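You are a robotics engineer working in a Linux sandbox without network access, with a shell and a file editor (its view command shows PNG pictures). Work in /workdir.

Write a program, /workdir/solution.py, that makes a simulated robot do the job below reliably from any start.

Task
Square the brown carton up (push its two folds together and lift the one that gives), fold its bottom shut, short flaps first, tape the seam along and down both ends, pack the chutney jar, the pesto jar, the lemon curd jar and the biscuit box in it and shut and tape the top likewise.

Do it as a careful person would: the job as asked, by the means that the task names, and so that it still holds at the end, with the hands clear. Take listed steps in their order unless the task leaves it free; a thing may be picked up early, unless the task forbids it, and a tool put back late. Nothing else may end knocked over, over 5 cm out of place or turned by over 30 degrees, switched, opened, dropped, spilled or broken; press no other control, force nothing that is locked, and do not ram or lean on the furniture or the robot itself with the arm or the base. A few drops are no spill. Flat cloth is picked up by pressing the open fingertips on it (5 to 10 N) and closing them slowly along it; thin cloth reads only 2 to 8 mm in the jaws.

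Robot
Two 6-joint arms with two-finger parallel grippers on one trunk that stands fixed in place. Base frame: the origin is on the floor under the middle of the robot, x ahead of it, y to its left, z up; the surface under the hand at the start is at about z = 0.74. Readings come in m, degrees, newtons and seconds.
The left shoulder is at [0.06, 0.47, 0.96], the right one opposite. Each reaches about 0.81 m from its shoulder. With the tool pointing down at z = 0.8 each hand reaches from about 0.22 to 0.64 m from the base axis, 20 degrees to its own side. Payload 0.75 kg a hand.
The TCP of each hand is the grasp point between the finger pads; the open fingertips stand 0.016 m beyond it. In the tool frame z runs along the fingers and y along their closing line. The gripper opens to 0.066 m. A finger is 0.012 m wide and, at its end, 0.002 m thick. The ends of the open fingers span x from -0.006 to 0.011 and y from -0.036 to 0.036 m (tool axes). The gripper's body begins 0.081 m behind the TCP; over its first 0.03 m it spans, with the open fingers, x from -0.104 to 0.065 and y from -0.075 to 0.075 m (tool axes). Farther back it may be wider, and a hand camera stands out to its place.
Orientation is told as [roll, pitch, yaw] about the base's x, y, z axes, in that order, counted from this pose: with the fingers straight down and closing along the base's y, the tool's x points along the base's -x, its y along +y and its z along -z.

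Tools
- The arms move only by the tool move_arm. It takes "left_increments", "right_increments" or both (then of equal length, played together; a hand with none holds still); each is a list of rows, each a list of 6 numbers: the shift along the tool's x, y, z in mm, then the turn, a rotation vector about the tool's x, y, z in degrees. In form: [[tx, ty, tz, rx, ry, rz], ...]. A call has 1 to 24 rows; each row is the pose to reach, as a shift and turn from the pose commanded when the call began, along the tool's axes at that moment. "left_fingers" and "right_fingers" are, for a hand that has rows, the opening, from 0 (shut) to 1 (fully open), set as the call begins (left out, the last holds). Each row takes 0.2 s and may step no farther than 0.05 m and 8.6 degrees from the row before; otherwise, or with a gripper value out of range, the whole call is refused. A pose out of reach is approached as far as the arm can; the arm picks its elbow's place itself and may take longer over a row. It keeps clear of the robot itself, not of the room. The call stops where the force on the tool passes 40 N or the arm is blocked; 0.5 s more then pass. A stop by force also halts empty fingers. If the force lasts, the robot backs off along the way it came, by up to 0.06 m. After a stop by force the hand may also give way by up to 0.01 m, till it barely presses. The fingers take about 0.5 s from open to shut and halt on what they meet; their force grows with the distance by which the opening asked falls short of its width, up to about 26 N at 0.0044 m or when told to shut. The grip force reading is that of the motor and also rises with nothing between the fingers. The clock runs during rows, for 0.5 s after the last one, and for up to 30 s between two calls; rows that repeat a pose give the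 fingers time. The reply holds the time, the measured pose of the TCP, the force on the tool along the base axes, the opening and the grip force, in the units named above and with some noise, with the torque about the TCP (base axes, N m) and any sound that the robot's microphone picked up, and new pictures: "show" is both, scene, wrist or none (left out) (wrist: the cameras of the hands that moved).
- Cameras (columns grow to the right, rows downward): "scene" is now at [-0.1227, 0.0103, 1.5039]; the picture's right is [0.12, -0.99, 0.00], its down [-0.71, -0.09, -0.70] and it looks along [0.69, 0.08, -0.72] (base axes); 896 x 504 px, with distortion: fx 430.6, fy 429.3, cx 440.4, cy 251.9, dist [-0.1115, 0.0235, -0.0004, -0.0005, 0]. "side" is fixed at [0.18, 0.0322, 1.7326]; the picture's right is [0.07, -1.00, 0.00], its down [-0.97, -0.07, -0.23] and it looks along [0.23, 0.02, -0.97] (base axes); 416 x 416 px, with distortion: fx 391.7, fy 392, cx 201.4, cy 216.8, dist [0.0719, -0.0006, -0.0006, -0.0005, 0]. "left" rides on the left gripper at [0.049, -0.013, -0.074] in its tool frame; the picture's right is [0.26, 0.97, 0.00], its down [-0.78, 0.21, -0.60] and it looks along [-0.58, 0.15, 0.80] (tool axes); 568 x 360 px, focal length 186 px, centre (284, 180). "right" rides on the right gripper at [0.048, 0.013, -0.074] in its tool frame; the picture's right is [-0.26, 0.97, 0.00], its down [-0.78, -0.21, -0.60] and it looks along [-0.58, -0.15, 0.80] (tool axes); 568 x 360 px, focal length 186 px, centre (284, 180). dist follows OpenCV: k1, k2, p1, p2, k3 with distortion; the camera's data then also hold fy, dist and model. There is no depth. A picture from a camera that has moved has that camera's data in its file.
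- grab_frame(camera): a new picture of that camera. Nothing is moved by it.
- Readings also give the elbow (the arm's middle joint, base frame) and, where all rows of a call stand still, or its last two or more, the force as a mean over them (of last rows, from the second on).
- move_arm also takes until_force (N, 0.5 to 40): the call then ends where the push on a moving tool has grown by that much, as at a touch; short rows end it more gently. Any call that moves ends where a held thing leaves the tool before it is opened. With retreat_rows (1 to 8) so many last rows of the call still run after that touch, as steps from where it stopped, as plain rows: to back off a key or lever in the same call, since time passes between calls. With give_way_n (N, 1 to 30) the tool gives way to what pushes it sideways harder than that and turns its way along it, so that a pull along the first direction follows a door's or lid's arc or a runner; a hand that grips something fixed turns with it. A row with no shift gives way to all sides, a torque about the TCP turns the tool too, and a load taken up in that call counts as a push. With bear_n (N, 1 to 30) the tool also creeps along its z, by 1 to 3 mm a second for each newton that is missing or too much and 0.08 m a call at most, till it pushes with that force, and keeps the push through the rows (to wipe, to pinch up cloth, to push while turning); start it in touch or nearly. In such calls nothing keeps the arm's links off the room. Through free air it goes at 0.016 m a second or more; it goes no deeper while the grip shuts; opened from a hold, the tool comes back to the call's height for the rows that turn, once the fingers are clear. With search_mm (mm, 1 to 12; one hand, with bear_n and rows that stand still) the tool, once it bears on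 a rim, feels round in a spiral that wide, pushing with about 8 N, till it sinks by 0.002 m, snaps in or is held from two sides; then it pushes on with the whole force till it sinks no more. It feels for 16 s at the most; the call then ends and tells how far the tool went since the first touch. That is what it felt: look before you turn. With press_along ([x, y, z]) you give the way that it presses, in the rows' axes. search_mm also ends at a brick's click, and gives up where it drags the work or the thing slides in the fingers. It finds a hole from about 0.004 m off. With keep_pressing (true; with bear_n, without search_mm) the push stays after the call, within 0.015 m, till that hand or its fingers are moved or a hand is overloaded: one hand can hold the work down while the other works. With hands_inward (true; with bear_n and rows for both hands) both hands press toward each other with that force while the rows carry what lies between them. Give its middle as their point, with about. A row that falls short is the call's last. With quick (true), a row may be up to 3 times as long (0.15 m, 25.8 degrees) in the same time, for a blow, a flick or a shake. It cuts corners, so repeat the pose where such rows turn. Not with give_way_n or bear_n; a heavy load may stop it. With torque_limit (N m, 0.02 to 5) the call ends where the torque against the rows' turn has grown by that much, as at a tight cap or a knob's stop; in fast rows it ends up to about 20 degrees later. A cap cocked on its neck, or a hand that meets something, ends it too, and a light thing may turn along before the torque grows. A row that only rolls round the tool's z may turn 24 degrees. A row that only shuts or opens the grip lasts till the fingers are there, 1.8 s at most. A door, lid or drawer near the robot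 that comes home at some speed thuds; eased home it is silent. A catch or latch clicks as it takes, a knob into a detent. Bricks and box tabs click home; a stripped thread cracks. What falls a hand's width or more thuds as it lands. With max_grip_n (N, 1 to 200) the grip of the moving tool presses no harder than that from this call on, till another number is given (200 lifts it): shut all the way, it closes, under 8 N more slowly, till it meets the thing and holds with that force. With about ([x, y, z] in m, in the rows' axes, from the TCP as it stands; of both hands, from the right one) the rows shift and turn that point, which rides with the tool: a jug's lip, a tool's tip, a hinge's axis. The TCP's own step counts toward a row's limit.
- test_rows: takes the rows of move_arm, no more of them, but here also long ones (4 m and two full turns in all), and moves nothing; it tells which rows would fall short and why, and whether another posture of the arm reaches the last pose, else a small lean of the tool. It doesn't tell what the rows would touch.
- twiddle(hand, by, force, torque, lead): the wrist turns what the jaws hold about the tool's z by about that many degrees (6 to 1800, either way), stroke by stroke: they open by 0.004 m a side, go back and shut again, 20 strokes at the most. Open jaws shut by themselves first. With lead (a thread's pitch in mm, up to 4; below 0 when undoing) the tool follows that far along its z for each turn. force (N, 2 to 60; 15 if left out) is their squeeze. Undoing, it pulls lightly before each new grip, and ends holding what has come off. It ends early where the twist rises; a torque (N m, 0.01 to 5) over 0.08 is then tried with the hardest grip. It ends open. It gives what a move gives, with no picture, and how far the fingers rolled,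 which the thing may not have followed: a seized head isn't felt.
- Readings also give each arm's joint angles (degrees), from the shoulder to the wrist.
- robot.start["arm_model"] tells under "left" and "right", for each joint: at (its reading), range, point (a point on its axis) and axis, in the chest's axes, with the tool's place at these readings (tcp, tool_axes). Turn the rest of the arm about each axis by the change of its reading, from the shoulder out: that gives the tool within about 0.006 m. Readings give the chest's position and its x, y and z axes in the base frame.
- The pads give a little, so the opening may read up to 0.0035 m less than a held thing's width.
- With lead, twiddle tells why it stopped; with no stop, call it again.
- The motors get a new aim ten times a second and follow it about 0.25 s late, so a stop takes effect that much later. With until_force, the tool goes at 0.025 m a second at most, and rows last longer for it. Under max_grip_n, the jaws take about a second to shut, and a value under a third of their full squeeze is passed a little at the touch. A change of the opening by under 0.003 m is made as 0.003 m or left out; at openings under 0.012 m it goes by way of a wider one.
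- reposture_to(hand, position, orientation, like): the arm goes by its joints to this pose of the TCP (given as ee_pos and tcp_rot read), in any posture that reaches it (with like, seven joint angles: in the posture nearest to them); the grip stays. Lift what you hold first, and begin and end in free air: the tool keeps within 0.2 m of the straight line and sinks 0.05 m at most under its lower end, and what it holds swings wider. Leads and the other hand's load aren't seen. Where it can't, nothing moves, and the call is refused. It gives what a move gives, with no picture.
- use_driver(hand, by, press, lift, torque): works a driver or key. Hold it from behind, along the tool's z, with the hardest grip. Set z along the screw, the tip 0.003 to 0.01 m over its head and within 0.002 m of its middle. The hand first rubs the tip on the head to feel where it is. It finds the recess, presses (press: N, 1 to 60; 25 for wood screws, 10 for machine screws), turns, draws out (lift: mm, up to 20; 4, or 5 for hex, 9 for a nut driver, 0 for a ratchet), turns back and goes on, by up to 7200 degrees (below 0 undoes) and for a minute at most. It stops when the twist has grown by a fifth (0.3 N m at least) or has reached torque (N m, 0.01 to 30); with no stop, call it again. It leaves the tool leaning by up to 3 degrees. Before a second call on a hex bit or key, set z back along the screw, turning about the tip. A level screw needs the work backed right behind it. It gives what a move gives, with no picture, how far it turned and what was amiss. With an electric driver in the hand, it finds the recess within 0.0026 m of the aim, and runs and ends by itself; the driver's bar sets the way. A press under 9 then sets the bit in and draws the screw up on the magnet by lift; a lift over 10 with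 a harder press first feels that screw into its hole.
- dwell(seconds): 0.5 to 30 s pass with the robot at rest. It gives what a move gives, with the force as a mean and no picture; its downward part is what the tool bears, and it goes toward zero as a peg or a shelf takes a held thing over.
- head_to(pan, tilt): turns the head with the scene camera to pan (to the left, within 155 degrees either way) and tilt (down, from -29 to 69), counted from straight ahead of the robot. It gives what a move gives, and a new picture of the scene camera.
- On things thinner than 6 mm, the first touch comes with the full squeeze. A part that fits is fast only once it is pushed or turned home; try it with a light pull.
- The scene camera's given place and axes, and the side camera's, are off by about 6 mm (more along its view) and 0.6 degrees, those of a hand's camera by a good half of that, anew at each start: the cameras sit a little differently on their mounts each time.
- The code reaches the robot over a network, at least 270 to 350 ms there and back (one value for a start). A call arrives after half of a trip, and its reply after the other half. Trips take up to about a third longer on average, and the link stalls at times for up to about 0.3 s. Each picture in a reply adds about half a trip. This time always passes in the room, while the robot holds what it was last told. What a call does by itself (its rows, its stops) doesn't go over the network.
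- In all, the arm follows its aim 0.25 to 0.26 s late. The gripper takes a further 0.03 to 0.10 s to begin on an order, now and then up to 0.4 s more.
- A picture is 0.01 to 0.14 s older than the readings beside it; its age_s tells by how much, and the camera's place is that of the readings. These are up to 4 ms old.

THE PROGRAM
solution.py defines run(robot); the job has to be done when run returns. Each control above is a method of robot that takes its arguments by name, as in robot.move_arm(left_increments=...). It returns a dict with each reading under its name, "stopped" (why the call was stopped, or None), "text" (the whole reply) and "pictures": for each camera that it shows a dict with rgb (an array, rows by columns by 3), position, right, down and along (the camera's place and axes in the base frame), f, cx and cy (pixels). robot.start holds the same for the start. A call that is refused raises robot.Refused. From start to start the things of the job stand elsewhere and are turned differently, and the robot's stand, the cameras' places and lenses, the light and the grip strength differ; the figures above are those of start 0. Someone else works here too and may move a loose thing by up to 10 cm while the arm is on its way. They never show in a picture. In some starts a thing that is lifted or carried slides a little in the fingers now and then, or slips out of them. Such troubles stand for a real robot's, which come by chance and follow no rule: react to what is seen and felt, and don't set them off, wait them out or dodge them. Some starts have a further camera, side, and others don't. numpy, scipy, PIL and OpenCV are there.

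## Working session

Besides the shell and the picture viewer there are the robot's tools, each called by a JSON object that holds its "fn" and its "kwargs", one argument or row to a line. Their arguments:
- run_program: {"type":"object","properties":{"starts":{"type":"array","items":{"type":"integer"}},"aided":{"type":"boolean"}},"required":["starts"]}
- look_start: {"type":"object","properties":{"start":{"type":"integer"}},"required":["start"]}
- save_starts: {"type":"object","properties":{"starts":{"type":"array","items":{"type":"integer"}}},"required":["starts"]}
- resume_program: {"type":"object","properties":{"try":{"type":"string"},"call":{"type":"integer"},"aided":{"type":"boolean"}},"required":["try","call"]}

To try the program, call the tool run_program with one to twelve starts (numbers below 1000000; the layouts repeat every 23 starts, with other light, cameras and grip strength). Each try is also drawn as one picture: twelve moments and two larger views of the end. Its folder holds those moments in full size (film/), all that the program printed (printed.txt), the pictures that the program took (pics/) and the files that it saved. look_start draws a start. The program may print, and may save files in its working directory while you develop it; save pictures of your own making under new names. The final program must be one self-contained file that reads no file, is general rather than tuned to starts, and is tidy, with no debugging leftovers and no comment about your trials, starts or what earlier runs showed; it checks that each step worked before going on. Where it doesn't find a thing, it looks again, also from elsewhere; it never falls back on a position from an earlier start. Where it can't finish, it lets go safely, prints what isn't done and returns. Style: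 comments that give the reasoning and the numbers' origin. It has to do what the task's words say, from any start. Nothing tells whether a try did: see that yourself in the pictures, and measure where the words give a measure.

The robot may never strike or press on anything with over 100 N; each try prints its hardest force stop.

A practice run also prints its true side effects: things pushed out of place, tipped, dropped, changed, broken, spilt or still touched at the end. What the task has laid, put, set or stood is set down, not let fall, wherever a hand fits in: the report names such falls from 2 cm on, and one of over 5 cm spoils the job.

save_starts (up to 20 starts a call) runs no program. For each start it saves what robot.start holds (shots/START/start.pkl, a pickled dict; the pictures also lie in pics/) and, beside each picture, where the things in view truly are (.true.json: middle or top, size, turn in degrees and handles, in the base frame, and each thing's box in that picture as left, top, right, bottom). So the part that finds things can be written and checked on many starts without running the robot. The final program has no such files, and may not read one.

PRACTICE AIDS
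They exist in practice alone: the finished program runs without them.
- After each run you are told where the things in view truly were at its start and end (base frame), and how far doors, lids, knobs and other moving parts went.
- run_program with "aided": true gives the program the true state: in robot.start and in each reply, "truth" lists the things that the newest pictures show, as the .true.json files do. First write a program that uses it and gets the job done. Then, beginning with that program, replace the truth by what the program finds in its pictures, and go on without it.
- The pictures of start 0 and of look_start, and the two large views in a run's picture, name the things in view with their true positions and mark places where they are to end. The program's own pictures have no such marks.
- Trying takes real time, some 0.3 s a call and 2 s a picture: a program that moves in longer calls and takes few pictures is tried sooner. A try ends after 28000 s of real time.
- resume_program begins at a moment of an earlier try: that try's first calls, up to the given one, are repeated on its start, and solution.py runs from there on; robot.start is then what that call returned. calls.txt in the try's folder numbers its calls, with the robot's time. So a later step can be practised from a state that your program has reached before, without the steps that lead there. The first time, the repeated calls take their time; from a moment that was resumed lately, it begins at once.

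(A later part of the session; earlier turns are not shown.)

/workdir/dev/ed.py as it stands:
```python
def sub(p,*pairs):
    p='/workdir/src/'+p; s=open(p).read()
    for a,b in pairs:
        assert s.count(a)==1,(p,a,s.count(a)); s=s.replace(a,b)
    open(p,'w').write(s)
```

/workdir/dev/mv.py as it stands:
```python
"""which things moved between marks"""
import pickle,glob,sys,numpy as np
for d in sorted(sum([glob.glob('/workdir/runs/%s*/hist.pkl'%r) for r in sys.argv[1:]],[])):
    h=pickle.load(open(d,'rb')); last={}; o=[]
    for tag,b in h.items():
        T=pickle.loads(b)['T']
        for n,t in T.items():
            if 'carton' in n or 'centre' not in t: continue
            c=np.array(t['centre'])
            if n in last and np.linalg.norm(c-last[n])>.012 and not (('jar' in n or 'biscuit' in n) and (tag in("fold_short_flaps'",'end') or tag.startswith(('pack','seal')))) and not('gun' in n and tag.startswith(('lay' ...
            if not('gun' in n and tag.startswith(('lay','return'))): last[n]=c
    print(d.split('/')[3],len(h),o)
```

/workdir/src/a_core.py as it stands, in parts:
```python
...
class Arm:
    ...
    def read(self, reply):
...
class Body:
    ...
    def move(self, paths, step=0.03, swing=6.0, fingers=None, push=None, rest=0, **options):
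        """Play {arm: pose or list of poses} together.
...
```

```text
truly, parts that move: brown carton left bottom flap turns from 90 (shut) to 0 (open) degrees: 0 at the start, -2.6 to 98.2 on the way, 88.7 at the end; brown carton front bottom flap turns from 90 (shut) to 0 (open) degrees: 0 at the start, -55.7 to 90.3 on the way, 52.7 at the end; brown carton left wall turns from 90 (shut) to 0 (open) degrees: 2 at the start, 2 to 135 on the way, 87.7 at the end; brown carton back bottom flap turns from 90 (shut) to 0 (open) degrees: 0 at the start, -13.1 to 90.3 on the way, 52.7 at the end; brown carton left top flap turns from 90 (shut) to 0 (open) degrees: 0 at the start, -1.4 to 0 on the way, -1 at the end; brown carton back wall turns from 90 (shut) to 0 (open) degrees: 178 at the start, 45 to 178 on the way, 92.3 at the end; brown carton front top flap turns from 90 (shut) to 0 (open) degrees: 0 at the start, -3.1 to 5.7 on the way, 1.1 at the end; brown carton back top flap turns from 90 (shut) to 0 (open) degrees: 0 at the start, -1.9 to 5.3 on the way, 1.2 at the end
While shutting and taping the bottom: the right hand does not get hold of the tape gun.
While shutting and taping the bottom: the right hand does not get hold of the tape gun.
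While shutting and taping the bottom: the right hand does not get hold of the tape gun.
While shutting and taping the bottom: the right hand does not get hold of the tape gun.
NOT DONE shutting and taping the bottom

start 77: the program ran to its end; ended at 1160 s after 640 calls; force stops 1, the hardest at 40 N; side effects: none; picture: runs/122_start77/film.png
truly, at the start (base frame, m): brown carton middle [0.437, -0.096, 0.742], turned -58.0 degrees; chutney jar middle [0.369, 0.169, 0.778], turned -85.0 degrees; brown carton inside top [0.399, -0.12, 0.818], turned -58.0 degrees; pesto jar middle [0.447, 0.188, 0.778], turned -76.0 degrees; lemon curd jar middle [0.525, 0.206, 0.778], turned -67.0 degrees; biscuit box middle [0.603, 0.224, 0.774], turned -77.0 degrees; brown carton left bottom flap middle [0.351, -0.12, 0.748], turned to 0.0 degrees (shut 90.0, open 0.0); brown carton front bottom flap middle [0.361, -0.143, 0.742], turned to 0.0 degrees (shut 90.0, open 0.0); brown carton left wall middle [0.423, -0.075, 0.748], turned to 2.0 degrees (shut 90.0, open 0.0); brown carton back bottom flap middle [0.44, -0.271, 0.751], turned to 0.0 degrees (shut 90.0, open 0.0); brown carton left top flap middle [0.496, -0.03, 0.748], turned to 0.0 degrees (shut 90.0, open 0.0); brown carton front top flap middle [0.512, -0.05, 0.742], turned to 0.0 degrees (shut 90.0, open 0.0); brown carton back wall middle [0.516, -0.224, 0.751], turned to 178.0 degrees (shut 90.0, open 0.0); pantry tray middle [0.494, 0.199, 0.746], turned -77.0 degrees; brown carton back top flap middle [0.591, -0.177, 0.751], turned to 0.0 degrees (shut 90.0, open 0.0); yellow napkin middle [0.471, 0.499, 0.742], its own corners [[0.65, 0.323, 0.74], [0.651, 0.676, 0.74],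 [0.29, 0.673, 0.74], [0.29, 0.324, 0.74]], 100% lying open
truly, at the end (base frame, m): brown carton middle [0.362, -0.022, 0.866], turned 156.0 degrees; chutney jar middle [0.369, 0.169, 0.778], turned -85.0 degrees; brown carton inside top [0.331, -0.092, 0.911], turned 156.0 degrees; pesto jar middle [0.447, 0.188, 0.778], turned -76.0 degrees; lemon curd jar middle [0.525, 0.206, 0.778], turned -67.0 degrees; biscuit box middle [0.603, 0.224, 0.774], turned -77.0 degrees; brown carton back bottom flap middle [0.307, -0.132, 0.94], turned to 52.7 degrees (shut 90.0, open 0.0); brown carton back wall middle [0.294, -0.16, 0.866], turned to 92.3 degrees (shut 90.0, open 0.0); brown carton left bottom flap middle [0.387, -0.115, 0.914], turned to 88.7 degrees (shut 90.0, open 0.0); brown carton front bottom flap middle [0.35, -0.049, 0.94], turned to 52.7 degrees (shut 90.0, open 0.0); brown carton left wall middle [0.421, -0.132, 0.866], turned to 87.7 degrees (shut 90.0, open 0.0); brown carton back top flap middle [0.295, -0.159, 0.778], turned to 1.6 degrees (shut 90.0, open 0.0); brown carton left top flap middle [0.422, -0.133, 0.782], turned to -1.0 degrees (shut 90.0, open 0.0); brown carton front top flap middle [0.362, -0.022, 0.778], turned to 0.4 degrees (shut 90.0, open 0.0); pantry tray middle [0.494, 0.199, 0.746], turned -77.0 degrees; yellow napkin middle [0.471, 0.499, 0.742], its own corners [[0.65, 0.323, 0.74], [0.651, 0.676, 0.74], [0.29, 0.673, 0.74], [0.29, 0.324, 0.74]], 100% lying open
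truly, parts that move: brown carton left bottom flap turns from 90 (shut) to 0 (open) degrees: 0 at the start, -1.4 to 97.9 on the way, 88.7 at the end; brown carton front bottom flap turns from 90 (shut) to 0 (open) degrees: 0 at the start, -55.2 to 90.3 on the way, 52.7 at the end; brown carton left wall turns from 90 (shut) to 0 (open) degrees: 2 at the start, 2 to 135 on the way, 87.7 at the end; brown carton back bottom flap turns from 90 (shut) to 0 (open) degrees: 0 at the start, -12 to 90.3 on the way, 52.7 at the end; brown carton left top flap turns from 90 (shut) to 0 (open) degrees: 0 at the start, -1.4 to 0 on the way, -1 at the end; brown carton front top flap turns from 90 (shut) to 0 (open) degrees: 0 at the start, -3.6 to 5.1 on the way, 0.4 at the end; brown carton back wall turns from 90 (shut) to 0 (open) degrees: 178 at the start, 45 to 178 on the way, 92.3 at the end; brown carton back top flap turns from 90 (shut) to 0 (open) degrees: 0 at the start, -1.2 to 5.9 on the way, 1.6 at the end
While shutting and taping the bottom: the tape gun does not sit in the hand as it should.
While shutting and taping the bottom: the right hand does not get hold of the tape gun.
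While shutting and taping the bottom: the tape gun does not sit in the hand as it should.
While shutting and taping the bottom: the right hand does not get hold of the tape gun.
NOT DONE shutting and taping the bottom

start 78: the program ran to its end; ended at 1006 s after 549 calls; force stops 0; side effects: none; picture: runs/122_start78/film.png
truly, at the start (base frame, m): chutney jar middle [0.39, 0.106, 0.778], turned -92.0 degrees; brown carton inside top [0.483, -0.125, 0.818], turned -117.0 degrees; pesto jar middle [0.469, 0.115, 0.778], turned -83.0 degrees; lemon curd jar middle [0.549, 0.123, 0.778], turned -74.0 degrees; biscuit box middle [0.628, 0.132, 0.774], turned -84.0 degrees; brown carton back bottom flap middle [0.375, -0.238, 0.751], turned to 0.0 degrees (shut 90.0, open 0.0); brown carton front bottom flap middle [0.444, -0.105, 0.742], turned to 0.0 degrees (shut 90.0, open 0.0); brown carton left bottom flap middle [0.459, -0.084, 0.748], turned to 0.0 degrees (shut 90.0, open 0.0); brown carton back wall middle [0.454, -0.279, 0.751], turned to 178.0 degrees (shut 90.0, open 0.0); brown carton left wall middle [0.535, -0.123, 0.748], turned to 2.0 degrees (shut 90.0, open 0.0); pantry tray middle [0.517, 0.12, 0.746], turned -84.0 degrees; brown carton back top flap middle [0.533, -0.319, 0.751], turned to 0.0 degrees (shut 90.0, open 0.0); brown carton left top flap middle [0.61, -0.162, 0.748], turned to 0.0 degrees (shut 90.0, open 0.0); brown carton front top flap middle [0.602, -0.186, 0.742], turned to 0.0 degrees (shut 90.0, open 0.0)
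truly, at the end (base frame, m): brown carton middle [0.432, -0.065, 0.866], turned 146.0 degrees; chutney jar middle [0.39, 0.106, 0.778], turned -92.0 degrees; brown carton inside top [0.389, -0.129, 0.911], turned 146.0 degrees; pesto jar middle [0.469, 0.115, 0.778], turned -83.0 degrees; lemon curd jar middle [0.549, 0.123, 0.778], turned -74.0 degrees; biscuit box middle [0.628, 0.132, 0.774], turned -84.0 degrees; brown carton back bottom flap middle [0.362, -0.157, 0.917], turned to 90.3 degrees (shut 90.0, open 0.0); brown carton back wall middle [0.341, -0.189, 0.866], turned to 92.5 degrees (shut 90.0, open 0.0); brown carton left bottom flap middle [0.44, -0.161, 0.913], turned to 90.0 degrees (shut 90.0, open 0.0); brown carton right bottom flap middle [0.333, -0.093, 0.913], turned to 90.0 degrees (shut 90.0, open 0.0); brown carton front bottom flap middle [0.41, -0.096, 0.917], turned to 90.3 degrees (shut 90.0, open 0.0); brown carton left wall middle [0.471, -0.183, 0.866], turned to 87.5 degrees (shut 90.0, open 0.0); brown carton right wall middle [0.302, -0.071, 0.866], turned to 87.5 degrees (shut 90.0, open 0.0); brown carton back top flap middle [0.342, -0.188, 0.778], turned to 1.9 degrees (shut 90.0, open 0.0); brown carton left top flap middle [0.472, -0.184, 0.782], turned to -1.1 degrees (shut 90.0, open 0.0); brown carton front top flap middle [0.432, -0.064, 0.778], turned to -0.7 degrees (shut 90.0, open 0.0)
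truly, parts that move: brown carton back bottom flap turns from 90 (shut) to 0 (open) degrees: 0 at the start, -12.8 to 90.3 on the way, 90.3 at the end; brown carton front bottom flap turns from 90 (shut) to 0 (open) degrees: 0 at the start, -55 to 90.3 on the way, 90.3 at the end; brown carton left bottom flap turns from 90 (shut) to 0 (open) degrees: 0 at the start, -1.4 to 97.7 on the way, 90 at the end; brown carton back wall turns from 90 (shut) to 0 (open) degrees: 178 at the start, 45 to 178 on the way, 92.5 at the end; brown carton left wall turns from 90 (shut) to 0 (open) degrees: 2 at the start, 2 to 135 on the way, 87.5 at the end; brown carton back top flap turns from 90 (shut) to 0 (open) degrees: 0 at the start, -1.2 to 4.5 on the way, 1.9 at the end; brown carton left top flap turns from 90 (shut) to 0 (open) degrees: 0 at the start, -1.2 to 0 on the way, -1.1 at the end; brown carton front top flap turns from 90 (shut) to 0 (open) degrees: 0 at the start, -4 to 4.1 on the way, -0.7 at the end
While shutting and taping the bottom: stopped in row 8 (right hand): the held thing left the tool.
While shutting and taping the bottom: the tape does not take.
While shutting and taping the bottom: stopped in row 9 (right hand): the held thing left the tool.
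While shutting and taping the bottom: the right hand does not get hold of the tape gun.
NOT DONE shutting and taping the bottom

start 84: the program ran to its end; ended at 1186 s after 629 calls; force stops 1, the hardest at 48 N; side effects: none; picture: runs/122_start84/film.png
truly, at the start (base frame, m): brown carton middle [0.475, -0.123, 0.742], turned -113.0 degrees; chutney jar middle [0.418, 0.16, 0.778], turned -97.0 degrees; brown carton inside top [0.434, -0.105, 0.818], turned -113.0 degrees; pesto jar middle [0.498, 0.161, 0.778], turned -88.0 degrees; lemon curd jar middle [0.578, 0.162, 0.778], turned -79.0 degrees; biscuit box middle [0.658, 0.164, 0.774], turned -89.0 degrees; pantry tray middle [0.546, 0.162, 0.746], turned -89.0 degrees; brown carton left bottom flap middle [0.407, -0.067, 0.748], turned to 0.0 degrees (shut 90.0, open 0.0); brown carton front bottom flap middle [0.393, -0.088, 0.742], turned to 0.0 degrees (shut 90.0, open 0.0); brown carton back bottom flap middle [0.335, -0.227, 0.751], turned to 0.0 degrees (shut 90.0, open 0.0); brown carton left wall middle [0.485, -0.1, 0.748], turned to 2.0 degrees (shut 90.0, open 0.0); brown carton back wall middle [0.417, -0.261, 0.751], turned to 178.0 degrees (shut 90.0, open 0.0); brown carton left top flap middle [0.563, -0.132, 0.748], turned to 0.0 degrees (shut 90.0, open 0.0); brown carton front top flap middle [0.557, -0.157, 0.742], turned to 0.0 degrees (shut 90.0, open 0.0); brown carton back top flap middle [0.499, -0.295, 0.751], turned to 0.0 degrees (shut 90.0, open 0.0)
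truly, at the end (base frame, m): brown carton middle [0.396, -0.034, 0.866], turned 161.0 degrees; chutney jar middle [0.418, 0.16, 0.778], turned -97.0 degrees; brown carton inside top [0.37, -0.106, 0.911], turned 161.0 degrees; pesto jar middle [0.498, 0.161, 0.778], turned -88.0 degrees; lemon curd jar middle [0.578, 0.162, 0.778], turned -79.0 degrees; biscuit box middle [0.658, 0.164, 0.774], turned -89.0 degrees; brown carton back bottom flap middle [0.349, -0.148, 0.94], turned to 52.7 degrees (shut 90.0, open 0.0); brown carton back wall middle [0.339, -0.177, 0.866], turned to 92.2 degrees (shut 90.0, open 0.0); brown carton right bottom flap middle [0.307, -0.085, 0.914], turned to 88.7 degrees (shut 90.0, open 0.0); brown carton left bottom flap middle [0.428, -0.125, 0.914], turned to 88.7 degrees (shut 90.0, open 0.0); brown carton front bottom flap middle [0.385, -0.062, 0.94], turned to 52.7 degrees (shut 90.0, open 0.0); brown carton right wall middle [0.271, -0.071, 0.866], turned to 87.8 degrees (shut 90.0, open 0.0); brown carton left wall middle [0.463, -0.139, 0.866], turned to 87.8 degrees (shut 90.0, open 0.0); brown carton back top flap middle [0.339, -0.176, 0.778], turned to 1.2 degrees (shut 90.0, open 0.0); brown carton right top flap middle [0.272, -0.071, 0.782], turned to 0.9 degrees (shut 90.0, open 0.0); brown carton left top flap middle [0.464, -0.14, 0.782], turned to -1.0 degrees (shut 90.0, open 0.0)
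truly, parts that move: brown carton left bottom flap turns from 90 (shut) to 0 (open) degrees: 0 at the start, -1.6 to 97.7 on the way, 88.7 at the end; brown carton front bottom flap turns from 90 (shut) to 0 (open) degrees: 0 at the start, -55.4 to 90.3 on the way, 52.7 at the end; brown carton back bottom flap turns from 90 (shut) to 0 (open) degrees: 0 at the start, -13.8 to 90.3 on the way, 52.7 at the end; brown carton left wall turns from 90 (shut) to 0 (open) degrees: 2 at the start, 2 to 135 on the way, 87.8 at the end; brown carton back wall turns from 90 (shut) to 0 (open) degrees: 178 at the start, 45 to 178 on the way, 92.2 at the end; brown carton left top flap turns from 90 (shut) to 0 (open) degrees: 0 at the start, -1.3 to 0 on the way, -1 at the end; brown carton front top flap turns from 90 (shut) to 0 (open) degrees: 0 at the start, -2 to 4.8 on the way, 0.9 at the end; brown carton back top flap turns from 90 (shut) to 0 (open) degrees: 0 at the start, -2 to 4.2 on the way, 1.2 at the end
While shutting and taping the bottom: the right hand does not get hold of the tape gun.
While shutting and taping the bottom: the right hand does not get hold of the tape gun.
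While shutting and taping the bottom: the right hand does not get hold of the tape gun.
While shutting and taping the bottom: the right hand does not get hold of the tape gun.
NOT DONE shutting and taping the bottom

start 85: the program ran to its end; ended at 1195 s after 664 calls; force stops 0; side effects: none; picture: runs/122_start85/film.png
truly, at the start (base frame, m): chutney jar middle [0.663, 0.129, 0.778], turned 78.0 degrees; brown carton inside top [0.489, -0.097, 0.818], turned -125.0 degrees; pesto jar middle [0.583, 0.135, 0.778], turned 87.0 degrees; lemon curd jar middle [0.503, 0.141, 0.778], turned 96.0 degrees; biscuit box middle [0.423, 0.148, 0.774], turned 86.0 degrees; brown carton back bottom flap middle [0.367, -0.194, 0.751], turned to 0.0 degrees (shut 90.0, open 0.0); brown carton back wall middle [0.44, -0.245, 0.751], turned to 178.0 degrees (shut 90.0, open 0.0); pantry tray middle [0.535, 0.139, 0.746], turned 86.0 degrees; brown carton front bottom flap middle [0.453, -0.071, 0.742], turned to 0.0 degrees (shut 90.0, open 0.0); brown carton left bottom flap middle [0.471, -0.053, 0.748], turned to 0.0 degrees (shut 90.0, open 0.0); brown carton left wall middle [0.54, -0.102, 0.748], turned to 2.0 degrees (shut 90.0, open 0.0); brown carton back top flap middle [0.513, -0.296, 0.751], turned to 0.0 degrees (shut 90.0, open 0.0); brown carton front top flap middle [0.599, -0.173, 0.742], turned to 0.0 degrees (shut 90.0, open 0.0); brown carton left top flap middle [0.61, -0.15, 0.748], turned to 0.0 degrees (shut 90.0, open 0.0); yellow napkin middle [0.521, 0.499, 0.742], its own corners [[0.7, 0.323, 0.74], [0.701, 0.676, 0.74], [0.34, 0.673, 0.74], [0.34, 0.324, 0.74]], 100% lying open; red tape gun middle [0.487, -0.469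, 0.769], turned 12.0 degrees
truly, at the end (base frame, m): brown carton middle [0.386, -0.011, 0.866], turned 168.0 degrees; chutney jar middle [0.663, 0.129, 0.778], turned 78.0 degrees; brown carton inside top [0.37, -0.086, 0.911], turned 168.0 degrees; pesto jar middle [0.583, 0.135, 0.778], turned 87.0 degrees; lemon curd jar middle [0.503, 0.141, 0.778], turned 96.0 degrees; biscuit box middle [0.423, 0.148, 0.774], turned 86.0 degrees; brown carton back bottom flap middle [0.355, -0.13, 0.94], turned to 52.7 degrees (shut 90.0, open 0.0); brown carton back wall middle [0.349, -0.16, 0.866], turned to 92.2 degrees (shut 90.0, open 0.0); brown carton right bottom flap middle [0.305, -0.074, 0.914], turned to 88.7 degrees (shut 90.0, open 0.0); brown carton left bottom flap middle [0.43, -0.097, 0.914], turned to 88.7 degrees (shut 90.0, open 0.0); brown carton front bottom flap middle [0.38, -0.041, 0.94], turned to 52.7 degrees (shut 90.0, open 0.0); brown carton right wall middle [0.268, -0.064, 0.866], turned to 87.8 degrees (shut 90.0, open 0.0); brown carton left wall middle [0.467, -0.107, 0.866], turned to 87.8 degrees (shut 90.0, open 0.0); brown carton back top flap middle [0.349, -0.159, 0.778], turned to 1.3 degrees (shut 90.0, open 0.0); brown carton right top flap middle [0.268, -0.064, 0.782], turned to 0.7 degrees (shut 90.0, open 0.0); brown carton left top flap middle [0.468, -0.107, 0.782], turned to -1.0 degrees (shut 90.0, open 0.0)
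truly, parts that move: brown carton back bottom flap turns from 90 (shut) to 0 (open) degrees: 0 at the start, -13.4 to 90.3 on the way, 52.7 at the end; brown carton back wall turns from 90 (shut) to 0 (open) degrees: 178 at the start, 45 to 178 on the way, 92.2 at the end; brown carton front bottom flap turns from 90 (shut) to 0 (open) degrees: 0 at the start, -56.5 to 90.3 on the way, 52.7 at the end; brown carton left bottom flap turns from 90 (shut) to 0 (open) degrees: 0 at the start, -2 to 98.3 on the way, 88.7 at the end; brown carton left wall turns from 90 (shut) to 0 (open) degrees: 2 at the start, 2 to 135 on the way, 87.8 at the end; brown carton back top flap turns from 90 (shut) to 0 (open) degrees: 0 at the start, -0.6 to 5.4 on the way, 1.3 at the end; brown carton front top flap turns from 90 (shut) to 0 (open) degrees: 0 at the start, -3.5 to 3.1 on the way, 0.9 at the end; brown carton left top flap turns from 90 (shut) to 0 (open) degrees: 0 at the start, -1.3 to 0 on the way, -1 at the end
While shutting and taping the bottom: the right hand does not get hold of the tape gun.
While shutting and taping the bottom: the right hand does not get hold of the tape gun.
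While shutting and taping the bottom: the right hand does not get hold of the tape gun.
While shutting and taping the bottom: the right hand does not get hold of the tape gun.
NOT DONE shutting and taping the bottom
```

```bash
cd /workdir && grep -n "take_gun" runs/122_start71/trace.txt | head -14 | cut -c1-140; grep -n -E "gun|STOP|heard" runs/122_start71/log.txt | head -12 | cut -c1-200; echo; grep -n "take_gun" runs/117_start48/trace.txt | head -9 | cut -c1-140; diff <(cat old/src_118/*.py) <(cat src/*.py) | head -150
```

```text
214:270 take_gun:1704 r(372 -470 1066) lag(-1 -0 -0) F(-6 -2 -5) g65.7 q5 93
215:272 take_gun:1706 r(450 -501 945) lag(10 -9 -25) F(0 1 2) g65.7 q5 65
216:273 take_gun:1706 r(459 -510 919) lag(1 -0 2) F(0 -0 1) g65.7 q5 59
217:275 take_gun:1712 r(455 -514 799) lag(0 -1 1) F(1 -0 3) g65.7 q5 38
218:276 take_gun:1713 r(455 -513 750) lag(-0 -1 0) F(2 -0 3) g65.7 q5 30
219:277 take_gun:1713 r(455 -516 749) lag(-1 1 1) F(3 -0 1) g65.7 q5 29
220:278 take_gun:1714 r(454 -516 749) lag(0 1 1) F(-2 1 -1) g44.9 q5 29
221:279 take_gun:1725 r(455 -516 749) lag(-0 1 1) F(2 0 -1) g65.9 q5 29
222:280 take_gun:1726 r(454 -515 934) lag(0 0 0) F(-0 0 -4) g65.9 q5 61
223:281 take_gun:1704 r(386 -476 1047) lag(-14 6 19) F(1 0 -4) g65.9 q5 88
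224:282 take_gun:1704 r(372 -470 1065) lag(-0 0 0) F(1 -1 -2) g65.9 q5 93
225:284 take_gun:1706 r(449 -502 944) lag(10 -8 -24) F(0 0 3) g65.9 q5 65
226:285 take_gun:1706 r(459 -508 920) lag(0 -2 0) F(0 -1 3) g65.9 q5 59
227:287 take_gun:1712 r(456 -515 801) lag(-1 0 -0) F(1 -1 4) g65.9 q5 38
35:== take_gun call 269 t 463
36:** 316 While shutting and taping the bottom: the right hand does not get hold of the tape gun. seal:1890 take_gun:2393 take_gun:1727
46:== take_gun' call 369 t 655
47:** 416 While shutting and taping the bottom: the right hand does not get hold of the tape gun. seal:1890 take_gun:2393 take_gun:1727
57:== take_gun'' call 469 t 846
58:** 516 While shutting and taping the bottom: the right hand does not get hold of the tape gun. seal:1890 take_gun:2393 take_gun:1727
68:== take_gun''' call 569 t 1038
69:** 616 While shutting and taping the bottom: the right hand does not get hold of the tape gun. seal:1890 take_gun:2393 take_gun:1727

324:392 take_gun:1664 r(371 -468 1063) lag(0 -2 2) F(-5 -0 -4) g66.0 q5 93
325:394 take_gun:1666 r(449 -496 944) lag(11 -10 -23) F(0 -0 4) g66.0 q5 65
326:395 take_gun:1666 r(460 -504 919) lag(1 -2 1) F(1 0 3) g66.0 q5 59
327:397 take_gun:1672 r(458 -510 798) lag(1 -3 2) F(1 0 3) g66.0 q5 38
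328:398 take_gun:1673 r(460 -512 749) lag(0 -1 2) F(2 1 3) g66.0 q5 30
329:399 take_gun:1673 r(459 -514 748) lag(1 1 2) F(5 0 -2) g66.0 q5 30
330:400 take_gun:1674 r(458 -514 748) lag(1 1 2) F(3 0 -1) g22.1 q5 30
331:401 take_gun:1679 r(498 -508 966) lag(1 -1 4) F(3 -0 -9) g21.9 q5 71
332:402 take_gun:1680 r(498 -508 966) lag(1 -1 4) F(2 -1 -8) g21.7 q5 71
172c172
<         """The pose, leaning about its fingertips toward the shoulder as far as the arm's length asks."""
---
>         """The pose, its wrist swung about the fingertips toward the shoulder as far as the arm's length asks."""
175c175
<             leant = tips_at(tips, turn(np.cross(tips - self.shoulder, Z), lean) @ pose[1])
---
>             leant = tips_at(tips, turn(np.cross(pose[1][:, 2], tips - self.shoulder), lean) @ pose[1])
338a339,340
>         for arm in fingers:
>             arm.lean = np.zeros(6)  # the moving fingers shake the joints loose, which would then run on by up to 7 mm
839a842,844
> NOTHING = posts([], 0, 0)
> 
> 
899a905
>         self.passes = 0  # with the tape gun, over the seam that is in work
1202a1209
>     most = 0.056 * STIFFNESS[0] / np.linalg.norm(flat(right.tips - right.shoulder)) ** 2  # 60 mm of lag count as blocked
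1205c1212
<         body.move({right: pose}, push={right: way * force * (1 + attempt / 20)}, step=0.01, rest=1)
---
>         body.move({right: pose}, push={right: way * min(force * (1 + attempt / 20), most)}, step=0.01, rest=1)
1260a1268,1285
> def push_ahead(job):
>     """Push the lying tube on, by its upper flap's edge, till the hand fits between it and the robot's platform."""
>     body, right, tube = job.body, job.body.right, job.carton
>     for ahead in np.arange(0, 0.1, 0.004):
>         if leeway(right, roof_grasp(tube.but(centre=tube.centre + X * ahead), *ROOF_WAY[-1]), NOTHING) > 0.006:
>             break
>     if ahead:
>         across = unit(flat(tube.along))
>         back = np.cross(across, Z)
>         # The two fingers straddle the tube's centre of gravity, which is 66 mm left of the flap's middle.
>         point, axes = tips_at(tube.crease(RIGHT)[0] + back * (FLAP + 0.02) - across * 0.055 - Z * 0.012, tool_axes(-Z, back))
>         body.travel({right: (point + Z * 0.06, axes)}, fingers={right: 0.8})
>         body.place({right: (point, axes)}, step=0.015)
>         body.move({right: (point + X * (ahead + 0.022), axes)}, step=0.008)
>         body.move({right: [right.shifted(back * 0.01), right.shifted(back * 0.01 + Z * 0.08)]}, step=0.015)
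>         job.carton = tube.but(centre=tube.centre + X * ahead)
> 
> 
1263a1289
>     push_ahead(job)
1318,1319c1344,1346
<             (-0.025, -0.03, -135, 60, (5, 5)), (-0.015, 0, -155, 90, (20, 5)), (-0.015, 0.01, -170, 115, (40, 5)),
<             (-0.015, 0.01, -175, 148, (52, 5)), (-0.015, 0.01, -175, 122, (30, 5)), (-0.025, 0.02, -172, 104, (-8, 6))):
---
>             (-0.025, -0.03, -135, 60, (5, 5)), (-0.015, 0, -160, 90, (20, 5)), (-0.015, 0.01, -178, 112, (40, 5)),
>             (-0.015, 0.01, -180, 118, (68, 5)), (-0.015, 0.01, -177, 148, (52, 5)), (-0.015, 0.01, -175, 122, (30, 5)),
>             (-0.025, 0.02, -172, 104, (-8, 6))):
1360a1388,1396
> def bottom_up(job):
>     """The carton as it is to stand while its bottom is shut."""
>     return standing(job.free_place(0.365, -0.09, TAPING, 0.08, 0.03), TAPING)
> 
> 
> def astray(carton, goal):
>     return max(np.linalg.norm(flat(carton.crease(end)[0] - goal.crease(end)[0])) for end in (NEAR, FAR))
> 
> 
1363c1399
<     place = job.free_place(0.365, -0.09, TAPING, 0.08, 0.03)
---
>     place = flat(bottom_up(job).centre) + Z * TABLE
1370c1406,1407
<     bend_square(job, bending)
---
>     if job.carton.upper[FAR] < 30:  # folded short flaps would be in the way
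>         bend_square(job, bending)
1444c1481
<         if job.carton.upper[side] < 10:
---
>         if job.carton.upper[side] < 30:
1465c1502
<     """Push both short flaps from `angle` till they lie level.
---
>     """Push both short flaps from `angle` on.  Tells whether they lie level.
1470c1507,1508
<     for _ in range(20):
---
>     jams = 0
>     while jams < 4:
1476c1514
<             angle = min(angle + 3, 88)
---
>             angle, jams = min(angle + 3, 88), jams + 1
1480,1481c1518,1519
<             return
<     raise Failed("the short flaps jam")
---
>             return True
>     return False
1498c1536
<     for tolerance in (0.004, 0.004, 0.005, 0.006):
---
>     for tolerance in (0.004, 0.004, 0.005, 0.006, 0.006):
1500,1507c1538,1547
<         push_short_flaps(body, carton, angle + 18, reach)
<         carton = squared(job.locate(HELD, guess=carton.but(upper=(100, 90, *carton.upper[2:]))))
<         miss = (carton.mouth - right.tips) @ carton.along
<         if max(abs(miss), 0.014 + (carton.mouth - right.tips) @ carton.side) < tolerance:
<             break
<         # From 65 degrees on the finger does not slide on its flap but drags the carton, so it has to let go.
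<         angle, reach = 40, np.clip(reach + miss / 2, 0.06, 0.07)
<         stages = [on_short_flaps(body, carton, stage, reach)[0] for stage in (72, 56, angle)]
---
>         if push_short_flaps(body, carton, angle + 18, reach):
>             carton = squared(job.locate(HELD, guess=carton.but(upper=(100, 90, *carton.upper[2:]))))
>             miss = (carton.mouth - right.tips) @ carton.along
>             if max(abs(miss), 0.014 + (carton.mouth - right.tips) @ carton.side) < tolerance:
>                 break
>             way_back, sprung, reach = (72, 56, 40), (52, 48), np.clip(reach + miss / 2, 0.06, 0.07)
>         else:
>             way_back, sprung = (56, 35, 14), (30, 35)
>         # The fingers do not slide on the flaps but drag the carton, so they have to let go to be set anew.
>         stages = [on_short_flaps(body, carton, stage, reach)[0] for stage in way_back]
1509c1549
<         carton = squared(job.locate(HELD, guess=carton.but(upper=(52, 48, *carton.upper[2:]))))
---
>         carton, angle = squared(job.locate(HELD, guess=carton.but(upper=(*sprung, *carton.upper[2:])))), way_back[-1]
1511c1551
<         raise Failed("the right hand does not come to rest between the short flaps")
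---
>         raise Failed("the short flaps do not come to rest under the right hand")
1547c1587
<         lean = np.clip(142 - angle, 50, 78)  # low, to pass under the right hand
---
>         lean = np.clip(142 - angle, 50, 78)  # low, to pass under the right hand; turned, to reach farther
1549c1589
<                        tool_axes(leaning(s, lean)[:, 2], a))
---
>                        tool_axes(leaning(turn(Z, 16) @ s, lean)[:, 2], a))
1723c1763,1764
<     The tape is a band 48 mm wide, with a log ratio of red to blue of 1.3 where card has 0.7.
---
>     The tape is a band 48 mm wide, with a log ratio of red to blue of 0.9 and more where card has 0.7.  Seen
>     aslant, it seems 4 to 8 mm farther right than it is.  That is left in, as the gun can only swing to the right.
1729c1770
<     tint = np.clip(np.median(colours[..., 0] - colours[..., 2], 0), 0.4, 1.3)
---
>     tint = np.clip(np.median(colours[..., 0] - colours[..., 2], 0), 0.3, 0.9)
1731c1772
<     if band.max() < 0.45 or band.argmax() in (0, len(band) - 1):
---
>     if band.max() < 0.35 or band.argmax() in (0, len(band) - 1):
1779,1780c1820,1825
<     roll((-0.085, 0.008, 84), push=-Z * 4)
<     roll((-0.005, 0.008, 100))
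---
```

```bash
cd /workdir && python3 - <<'E'
exec(open('/workdir/dev/ed.py').read())
sub('a_core.py',("""            arm.lean = np.zeros(6)  # the moving fingers shake the joints loose, which would then run on by up to 7 mm
        self.move({}, fingers=fingers, rest=3, **options)
""","""            arm.lean = np.zeros(6)  # the moving fingers shake the joints loose, which would then run on by up to 7 mm
        self.move({arm: arm.goal for arm in fingers})
        self.move({}, fingers=fingers, rest=3, **options)  # only rows without any shift wait for the fingers
"""))
E
grep -H -E "STOPPED|\*\*" runs/122_*/log.txt | grep -v "get hold of the tape gun" | sed 's/runs.122_//; s/log.txt//' | cut -c1-210; for r in runs/122_*; do echo $r $(grep -E "^== " $r/log.txt | head -7 | awk '{print $2"@"$4}'); done; python3 dev/mv.py 122_start57
```

```text
start10/:** 631 While packing: not all things to pack are to be seen. pack:2192 pack_next:2179
start10/:** 649 While packing: not all things to pack are to be seen. pack:2192 pack_next:2179
start10/:** 668 While packing: not all things to pack are to be seen. pack:2192 pack_next:2179
start10/:** 687 While packing: not all things to pack are to be seen. pack:2192 pack_next:2179
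start10/:** 693 NOT DONE packing
start22/:** 608 While shutting and taping the bottom: the tape gun does not sit in the hand as it should. seal:1890 lay_tape:1792
start22/:** 622 NOT DONE shutting and taping the bottom
start47/:** 626 NOT DONE shutting and taping the bottom
start52/:** 558 While packing: the left hand has no proper hold of what it is to pack. pack:2192 pack_next:2185 take_thing:2094 check_hold:2100
start52/:** 1039 NOT DONE shutting and taping the top
start57/:** 604 NOT DONE shutting and taping the bottom
start71/:** 624 NOT DONE shutting and taping the bottom
start73/:** 619 NOT DONE shutting and taping the bottom
start76/:** 632 NOT DONE shutting and taping the bottom
start77/:** 340 While shutting and taping the bottom: the tape gun does not sit in the hand as it should. seal:1890 lay_tape:1792
start77/:** 528 While shutting and taping the bottom: the tape gun does not sit in the hand as it should. seal:1890 lay_tape:1792
start77/:STOPPED 539 stopped in row 1 (right hand): the force on the tool passed its limit at 40 N (the readings are from after the return_gun:1742
start77/:** 638 NOT DONE shutting and taping the bottom
start78/:STOPPED 317 stopped in row 8 (right hand): the held thing left the tool; the commanded pose is now the measured one swing_gun:1734
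start78/:** 317 While shutting and taping the bottom: stopped in row 8 (right hand): the held thing left the tool. seal:1890 lay_tape:1789 swing_gun:1734 travel:348 move:294 send:320
start78/:** 459 While shutting and taping the bottom: the tape does not take. seal:1890 lay_tape:1827
start78/:STOPPED 505 stopped in row 9 (right hand): the held thing left the tool; the commanded pose is now the measured one swing_gun:1734
start78/:** 505 While shutting and taping the bottom: stopped in row 9 (right hand): the held thing left the tool. seal:1890 lay_tape:1789 swing_gun:1734 travel:348 move:294 send:320
start78/:** 547 NOT DONE shutting and taping the bottom
start84/:STOPPED 106 stopped in row 1 (right hand): the force on the tool passed its limit at 48 N (the readings are from after the pop_open:1204
start84/:** 627 NOT DONE shutting and taping the bottom
start85/:** 662 NOT DONE shutting and taping the bottom
runs/122_start10 get_ready@0 square_up@120 lift_tube@180 fold_flaps@218 fold_short_flaps@237 fold_left_flap@255 take_gun@298
runs/122_start22 get_ready@0 square_up@69 lift_tube@132 fold_flaps@170 fold_short_flaps@189 fold_left_flap@226 take_gun@269
runs/122_start47 get_ready@0 square_up@75 lift_tube@135 fold_flaps@170 fold_short_flaps@189 fold_left_flap@232 take_gun@275
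runs/122_start52 get_ready@0 square_up@69 lift_tube@132 fold_flaps@169 fold_short_flaps@188 fold_left_flap@208 take_gun@251
runs/122_start57 get_ready@0 square_up@69 lift_tube@146 fold_flaps@190 fold_short_flaps@209 fold_left_flap@238 take_gun@281
runs/122_start71 get_ready@0 square_up@88 lift_tube@151 fold_flaps@187 fold_short_flaps@206 fold_left_flap@226 take_gun@269
runs/122_start73 get_ready@0 square_up@70 lift_tube@136 fold_flaps@173 fold_short_flaps@192 fold_left_flap@221 take_gun@264
runs/122_start76 get_ready@0 square_up@70 lift_tube@129 fold_flaps@167 fold_short_flaps@186 fold_left_flap@206 take_gun@249
runs/122_start77 get_ready@0 square_up@89 lift_tube@204 fold_flaps@241 fold_short_flaps@260 fold_left_flap@280 take_gun@323
runs/122_start78 get_ready@0 square_up@105 lift_tube@168 fold_flaps@206 fold_short_flaps@225 fold_left_flap@245 take_gun@288
runs/122_start84 get_ready@0 square_up@69 lift_tube@155 fold_flaps@192 fold_short_flaps@211 fold_left_flap@233 take_gun@276
runs/122_start85 get_ready@0 square_up@88 lift_tube@190 fold_flaps@226 fold_short_flaps@245 fold_left_flap@265 take_gun@308
122_start57 21 ['chutney jar before lift_tube by [ 6 13  0]', 'pesto jar before lift_tube by [ 5 11  0]']
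```

```bash
cd /workdir && cat src/b_vision2.py | sed -n 1,129p
```

```text
# ----------------------------------------------------------------------------
# The other things.  Each is sought in a plan: the picture as it would fall on the level of the thing's top.
# ----------------------------------------------------------------------------
TRAY_FLOOR = TABLE + 0.004
JAR = vec(0.052, 0.069)  # width between the jaws, height
BISCUITS = vec(0.045, 0.06)


class Plan:
    """A square of `half` metres around `centre` at 1 mm a pixel; rows run along x, columns along y."""

    def __init__(self, view, centre, half):
        self.half = round(half * 1000)
        self.centre = centre
        cells = np.indices((2 * self.half + 1,) * 2).reshape(2, -1).T
        pixels = view.project(self.point(cells)).reshape(2 * self.half + 1, -1, 2)
        self.log = np.log(np.nan_to_num(view.sample(view.rgb, pixels)) + 6)
        self.red, self.green, self.blue = np.moveaxis(self.log, 2, 0)

    def point(self, cells):
        return self.centre + (np.asarray(cells) - self.half) / 1000 @ np.eye(3)[:2]

    def blobs(self, mask, least):
        """Middle, long direction, length and width of each patch of at least `least` square millimetres."""
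        labels, count = ndimage.label(cv2.morphologyEx(mask.astype(np.uint8), cv2.MORPH_OPEN, np.ones((3, 3))))
        for label in 1 + np.flatnonzero(np.bincount(labels.ravel(), minlength=count + 1)[1:] >= least):
            points = self.point(np.argwhere(labels == label))
            way = np.linalg.eigh(np.cov(points.T))[1][:, 2]
            across = np.cross(Z, way)
            ends = np.percentile(points @ np.column_stack([way, across]), (0.5, 99.5), axis=0)
            yield way * ends[:, 0].mean() + across * ends[:, 1].mean() + Z * self.centre[2], way, *(ends[1] - ends[0])


def best_cell(score):
    return np.array(np.unravel_index(score.argmax(), score.shape))


def find_jars(view, around, half):
    """The middles of the lids: even discs of 24 mm radius, golden or glaring, with an edge all round."""
    plan = Plan(view, flat(around) + Z * (TRAY_FLOOR + JAR[1]), half)
    smooth = cv2.GaussianBlur(plan.log, (0, 0), 1)

    def step(way, inner, outer):
        ends = [cv2.warpAffine(smooth, np.column_stack([np.eye(2), way[:2] * radius]), smooth.shape[:2])
                for radius in (inner, outer)]
        change = np.linalg.norm(ends[1] - ends[0], axis=2)
        return change / (change + 0.2)

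    ways = [heading(angle) for angle in range(0, 360, 15)]
    edges = np.sort([step(way, 22, 26) for way in ways], axis=0)
    rough = np.mean([step(way, 14, 18) for way in ways[::2]], axis=0)
    tint, orange = plan.red - plan.blue, plan.red - plan.green
    gold = (tint > 0.2) & (orange > -0.12) & (orange < 0.33 * tint) | (plan.green > np.log(225))
    score = (edges.mean(0) + edges[:8].mean(0) - rough) / 2 * cv2.blur(gold.astype(np.float32), (31, 31)) ** 2
    found = []
    while score.max() > (0.36 if half > 0.1 else 0.3):
        cell = best_cell(score)
        found.append(plan.point(cell))
        cv2.circle(score, cell[::-1].tolist(), 45, 0, -1)
    return found


def find_biscuits(view, around, half):
    """Middle and long direction of the biscuit box's top: pale, with a dark frame of 39 by 72 mm round its name.

    Glare and blur take most of the frame's contrast, so only its shape counts.  It matches by over 0.8, and
    nothing else by 0.7; from close by and aslant it may be 0.6, but then it is known where to look.
    """
    plan = Plan(view, flat(around) + Z * (TRAY_FLOOR + BISCUITS[1]), half)
    pale = (plan.red - plan.blue < 0.28) & (plan.green - plan.red < 0.1) & (plan.blue > np.log(100))
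    layers = np.dstack([cv2.GaussianBlur(plan.blue, (0, 0), 1.4), pale]).astype(np.float32)
    rows, columns = abs(np.mgrid[-39:40, -20:21])
    frame = np.exp(-(np.maximum(rows - 36, columns - 19.3) / 3) ** 2)
    pattern = -np.float32(frame + 0.25 * np.exp(-(rows / 9) ** 2 - (columns / 13) ** 2))

    def match(yaw):
        turning = cv2.getRotationMatrix2D((plan.half,) * 2, -yaw, 1)
        light, white = cv2.split(cv2.warpAffine(layers, turning, layers.shape[:2]))
        steps = []
        for axis, size, edge in ((0, (30, 3), 36), (1, (3, 62), 19)):
            line = cv2.blur(light, size)
            steps += [np.roll(line, sign * (edge - 7), axis) - np.roll(line, sign * edge, axis) for sign in (1, -1)]
        shape = np.pad(cv2.matchTemplate(light, pattern, cv2.TM_CCOEFF_NORMED), ((39, 39), (20, 20)))
        score = shape * np.clip(np.min(steps, 0) / 0.04, 0, 1) * cv2.blur(white, (29, 61)) ** 2
        cell = best_cell(score)
        return score.max(), yaw, (cv2.invertAffineTransform(turning) @ (*cell[::-1], 1))[::-1]

    rough = max(map(match, range(-90, 90, 6)), key=lambda entry: entry[0])[1]
    score, yaw, cell = max(map(match, range(rough - 4, rough + 5)), key=lambda entry: entry[0])
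    return [(plan.point(cell), heading(yaw))] if score > (0.73 if half > 0.1 else 0.55) else []


def find_tray(view):
    """Points round the rim of the green tray."""
    plan = Plan(view, vec(0.5, 0.15, TABLE + 0.01), 0.36)
    green = (plan.green - plan.red > 0.15) & (plan.green - plan.blue > 0.05)
    green = ndimage.binary_opening(green, iterations=2)
    labels = ndimage.label(ndimage.maximum_filter(green, 61))[0] * green  # what stands on it cuts it in pieces
    cells = np.argwhere(labels == 1 + np.bincount(labels.ravel(), minlength=2)[1:].argmax())
    return rim(plan.point(cv2.boxPoints(cv2.minAreaRect(cells.astype(np.float32))))) if len(cells) > 3000 else None


def rim(corners):
    return np.vstack([np.linspace(a, b, 20) for a, b in zip(corners, np.roll(corners, 1, 0))])


def find_gun(view, around, half):
    """The front end of the tape gun's red handle (21 by 131 mm) and the way from there to its nose.

    The roll's red hub tells which end is the front.  From afar the handle's flank shows too, so it is
    sought at half its height; from close above, at its top.
    """
    plan = Plan(view, flat(around) + Z * (TABLE + (0.04 if view.arm else 0.029)), half)
    blobs = list(plan.blobs((plan.red - plan.green > 0.33) & (plan.green - plan.blue < 0.5 * (plan.red - plan.green)), 600))
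    for (middle, way, length, width), (hub, *_) in itertools.permutations(blobs, 2):
        if 0.11 < length < 0.175 and width < 0.07 and 0.08 < abs((hub - middle) @ way) < 0.17:
            way = way * np.sign((hub - middle) @ way)
            return middle + way * (length / 2 if view.arm else 0.066), way
    return None


def find_table_edge(view):
    """How far ahead the table begins: coming toward the robot, the first darkening right across it."""
    plan = Plan(view, vec(0.25, -0.1, TABLE), 0.3)
    pale = np.where(plan.red - plan.blue < 0.25, plan.blue, np.nan)
    drop = np.nanmedian(pale[238:388] - plan.blue[230:380], axis=1)
    return plan.point((234 + np.flatnonzero(drop > 0.2).max(initial=0), 0))[0]
```

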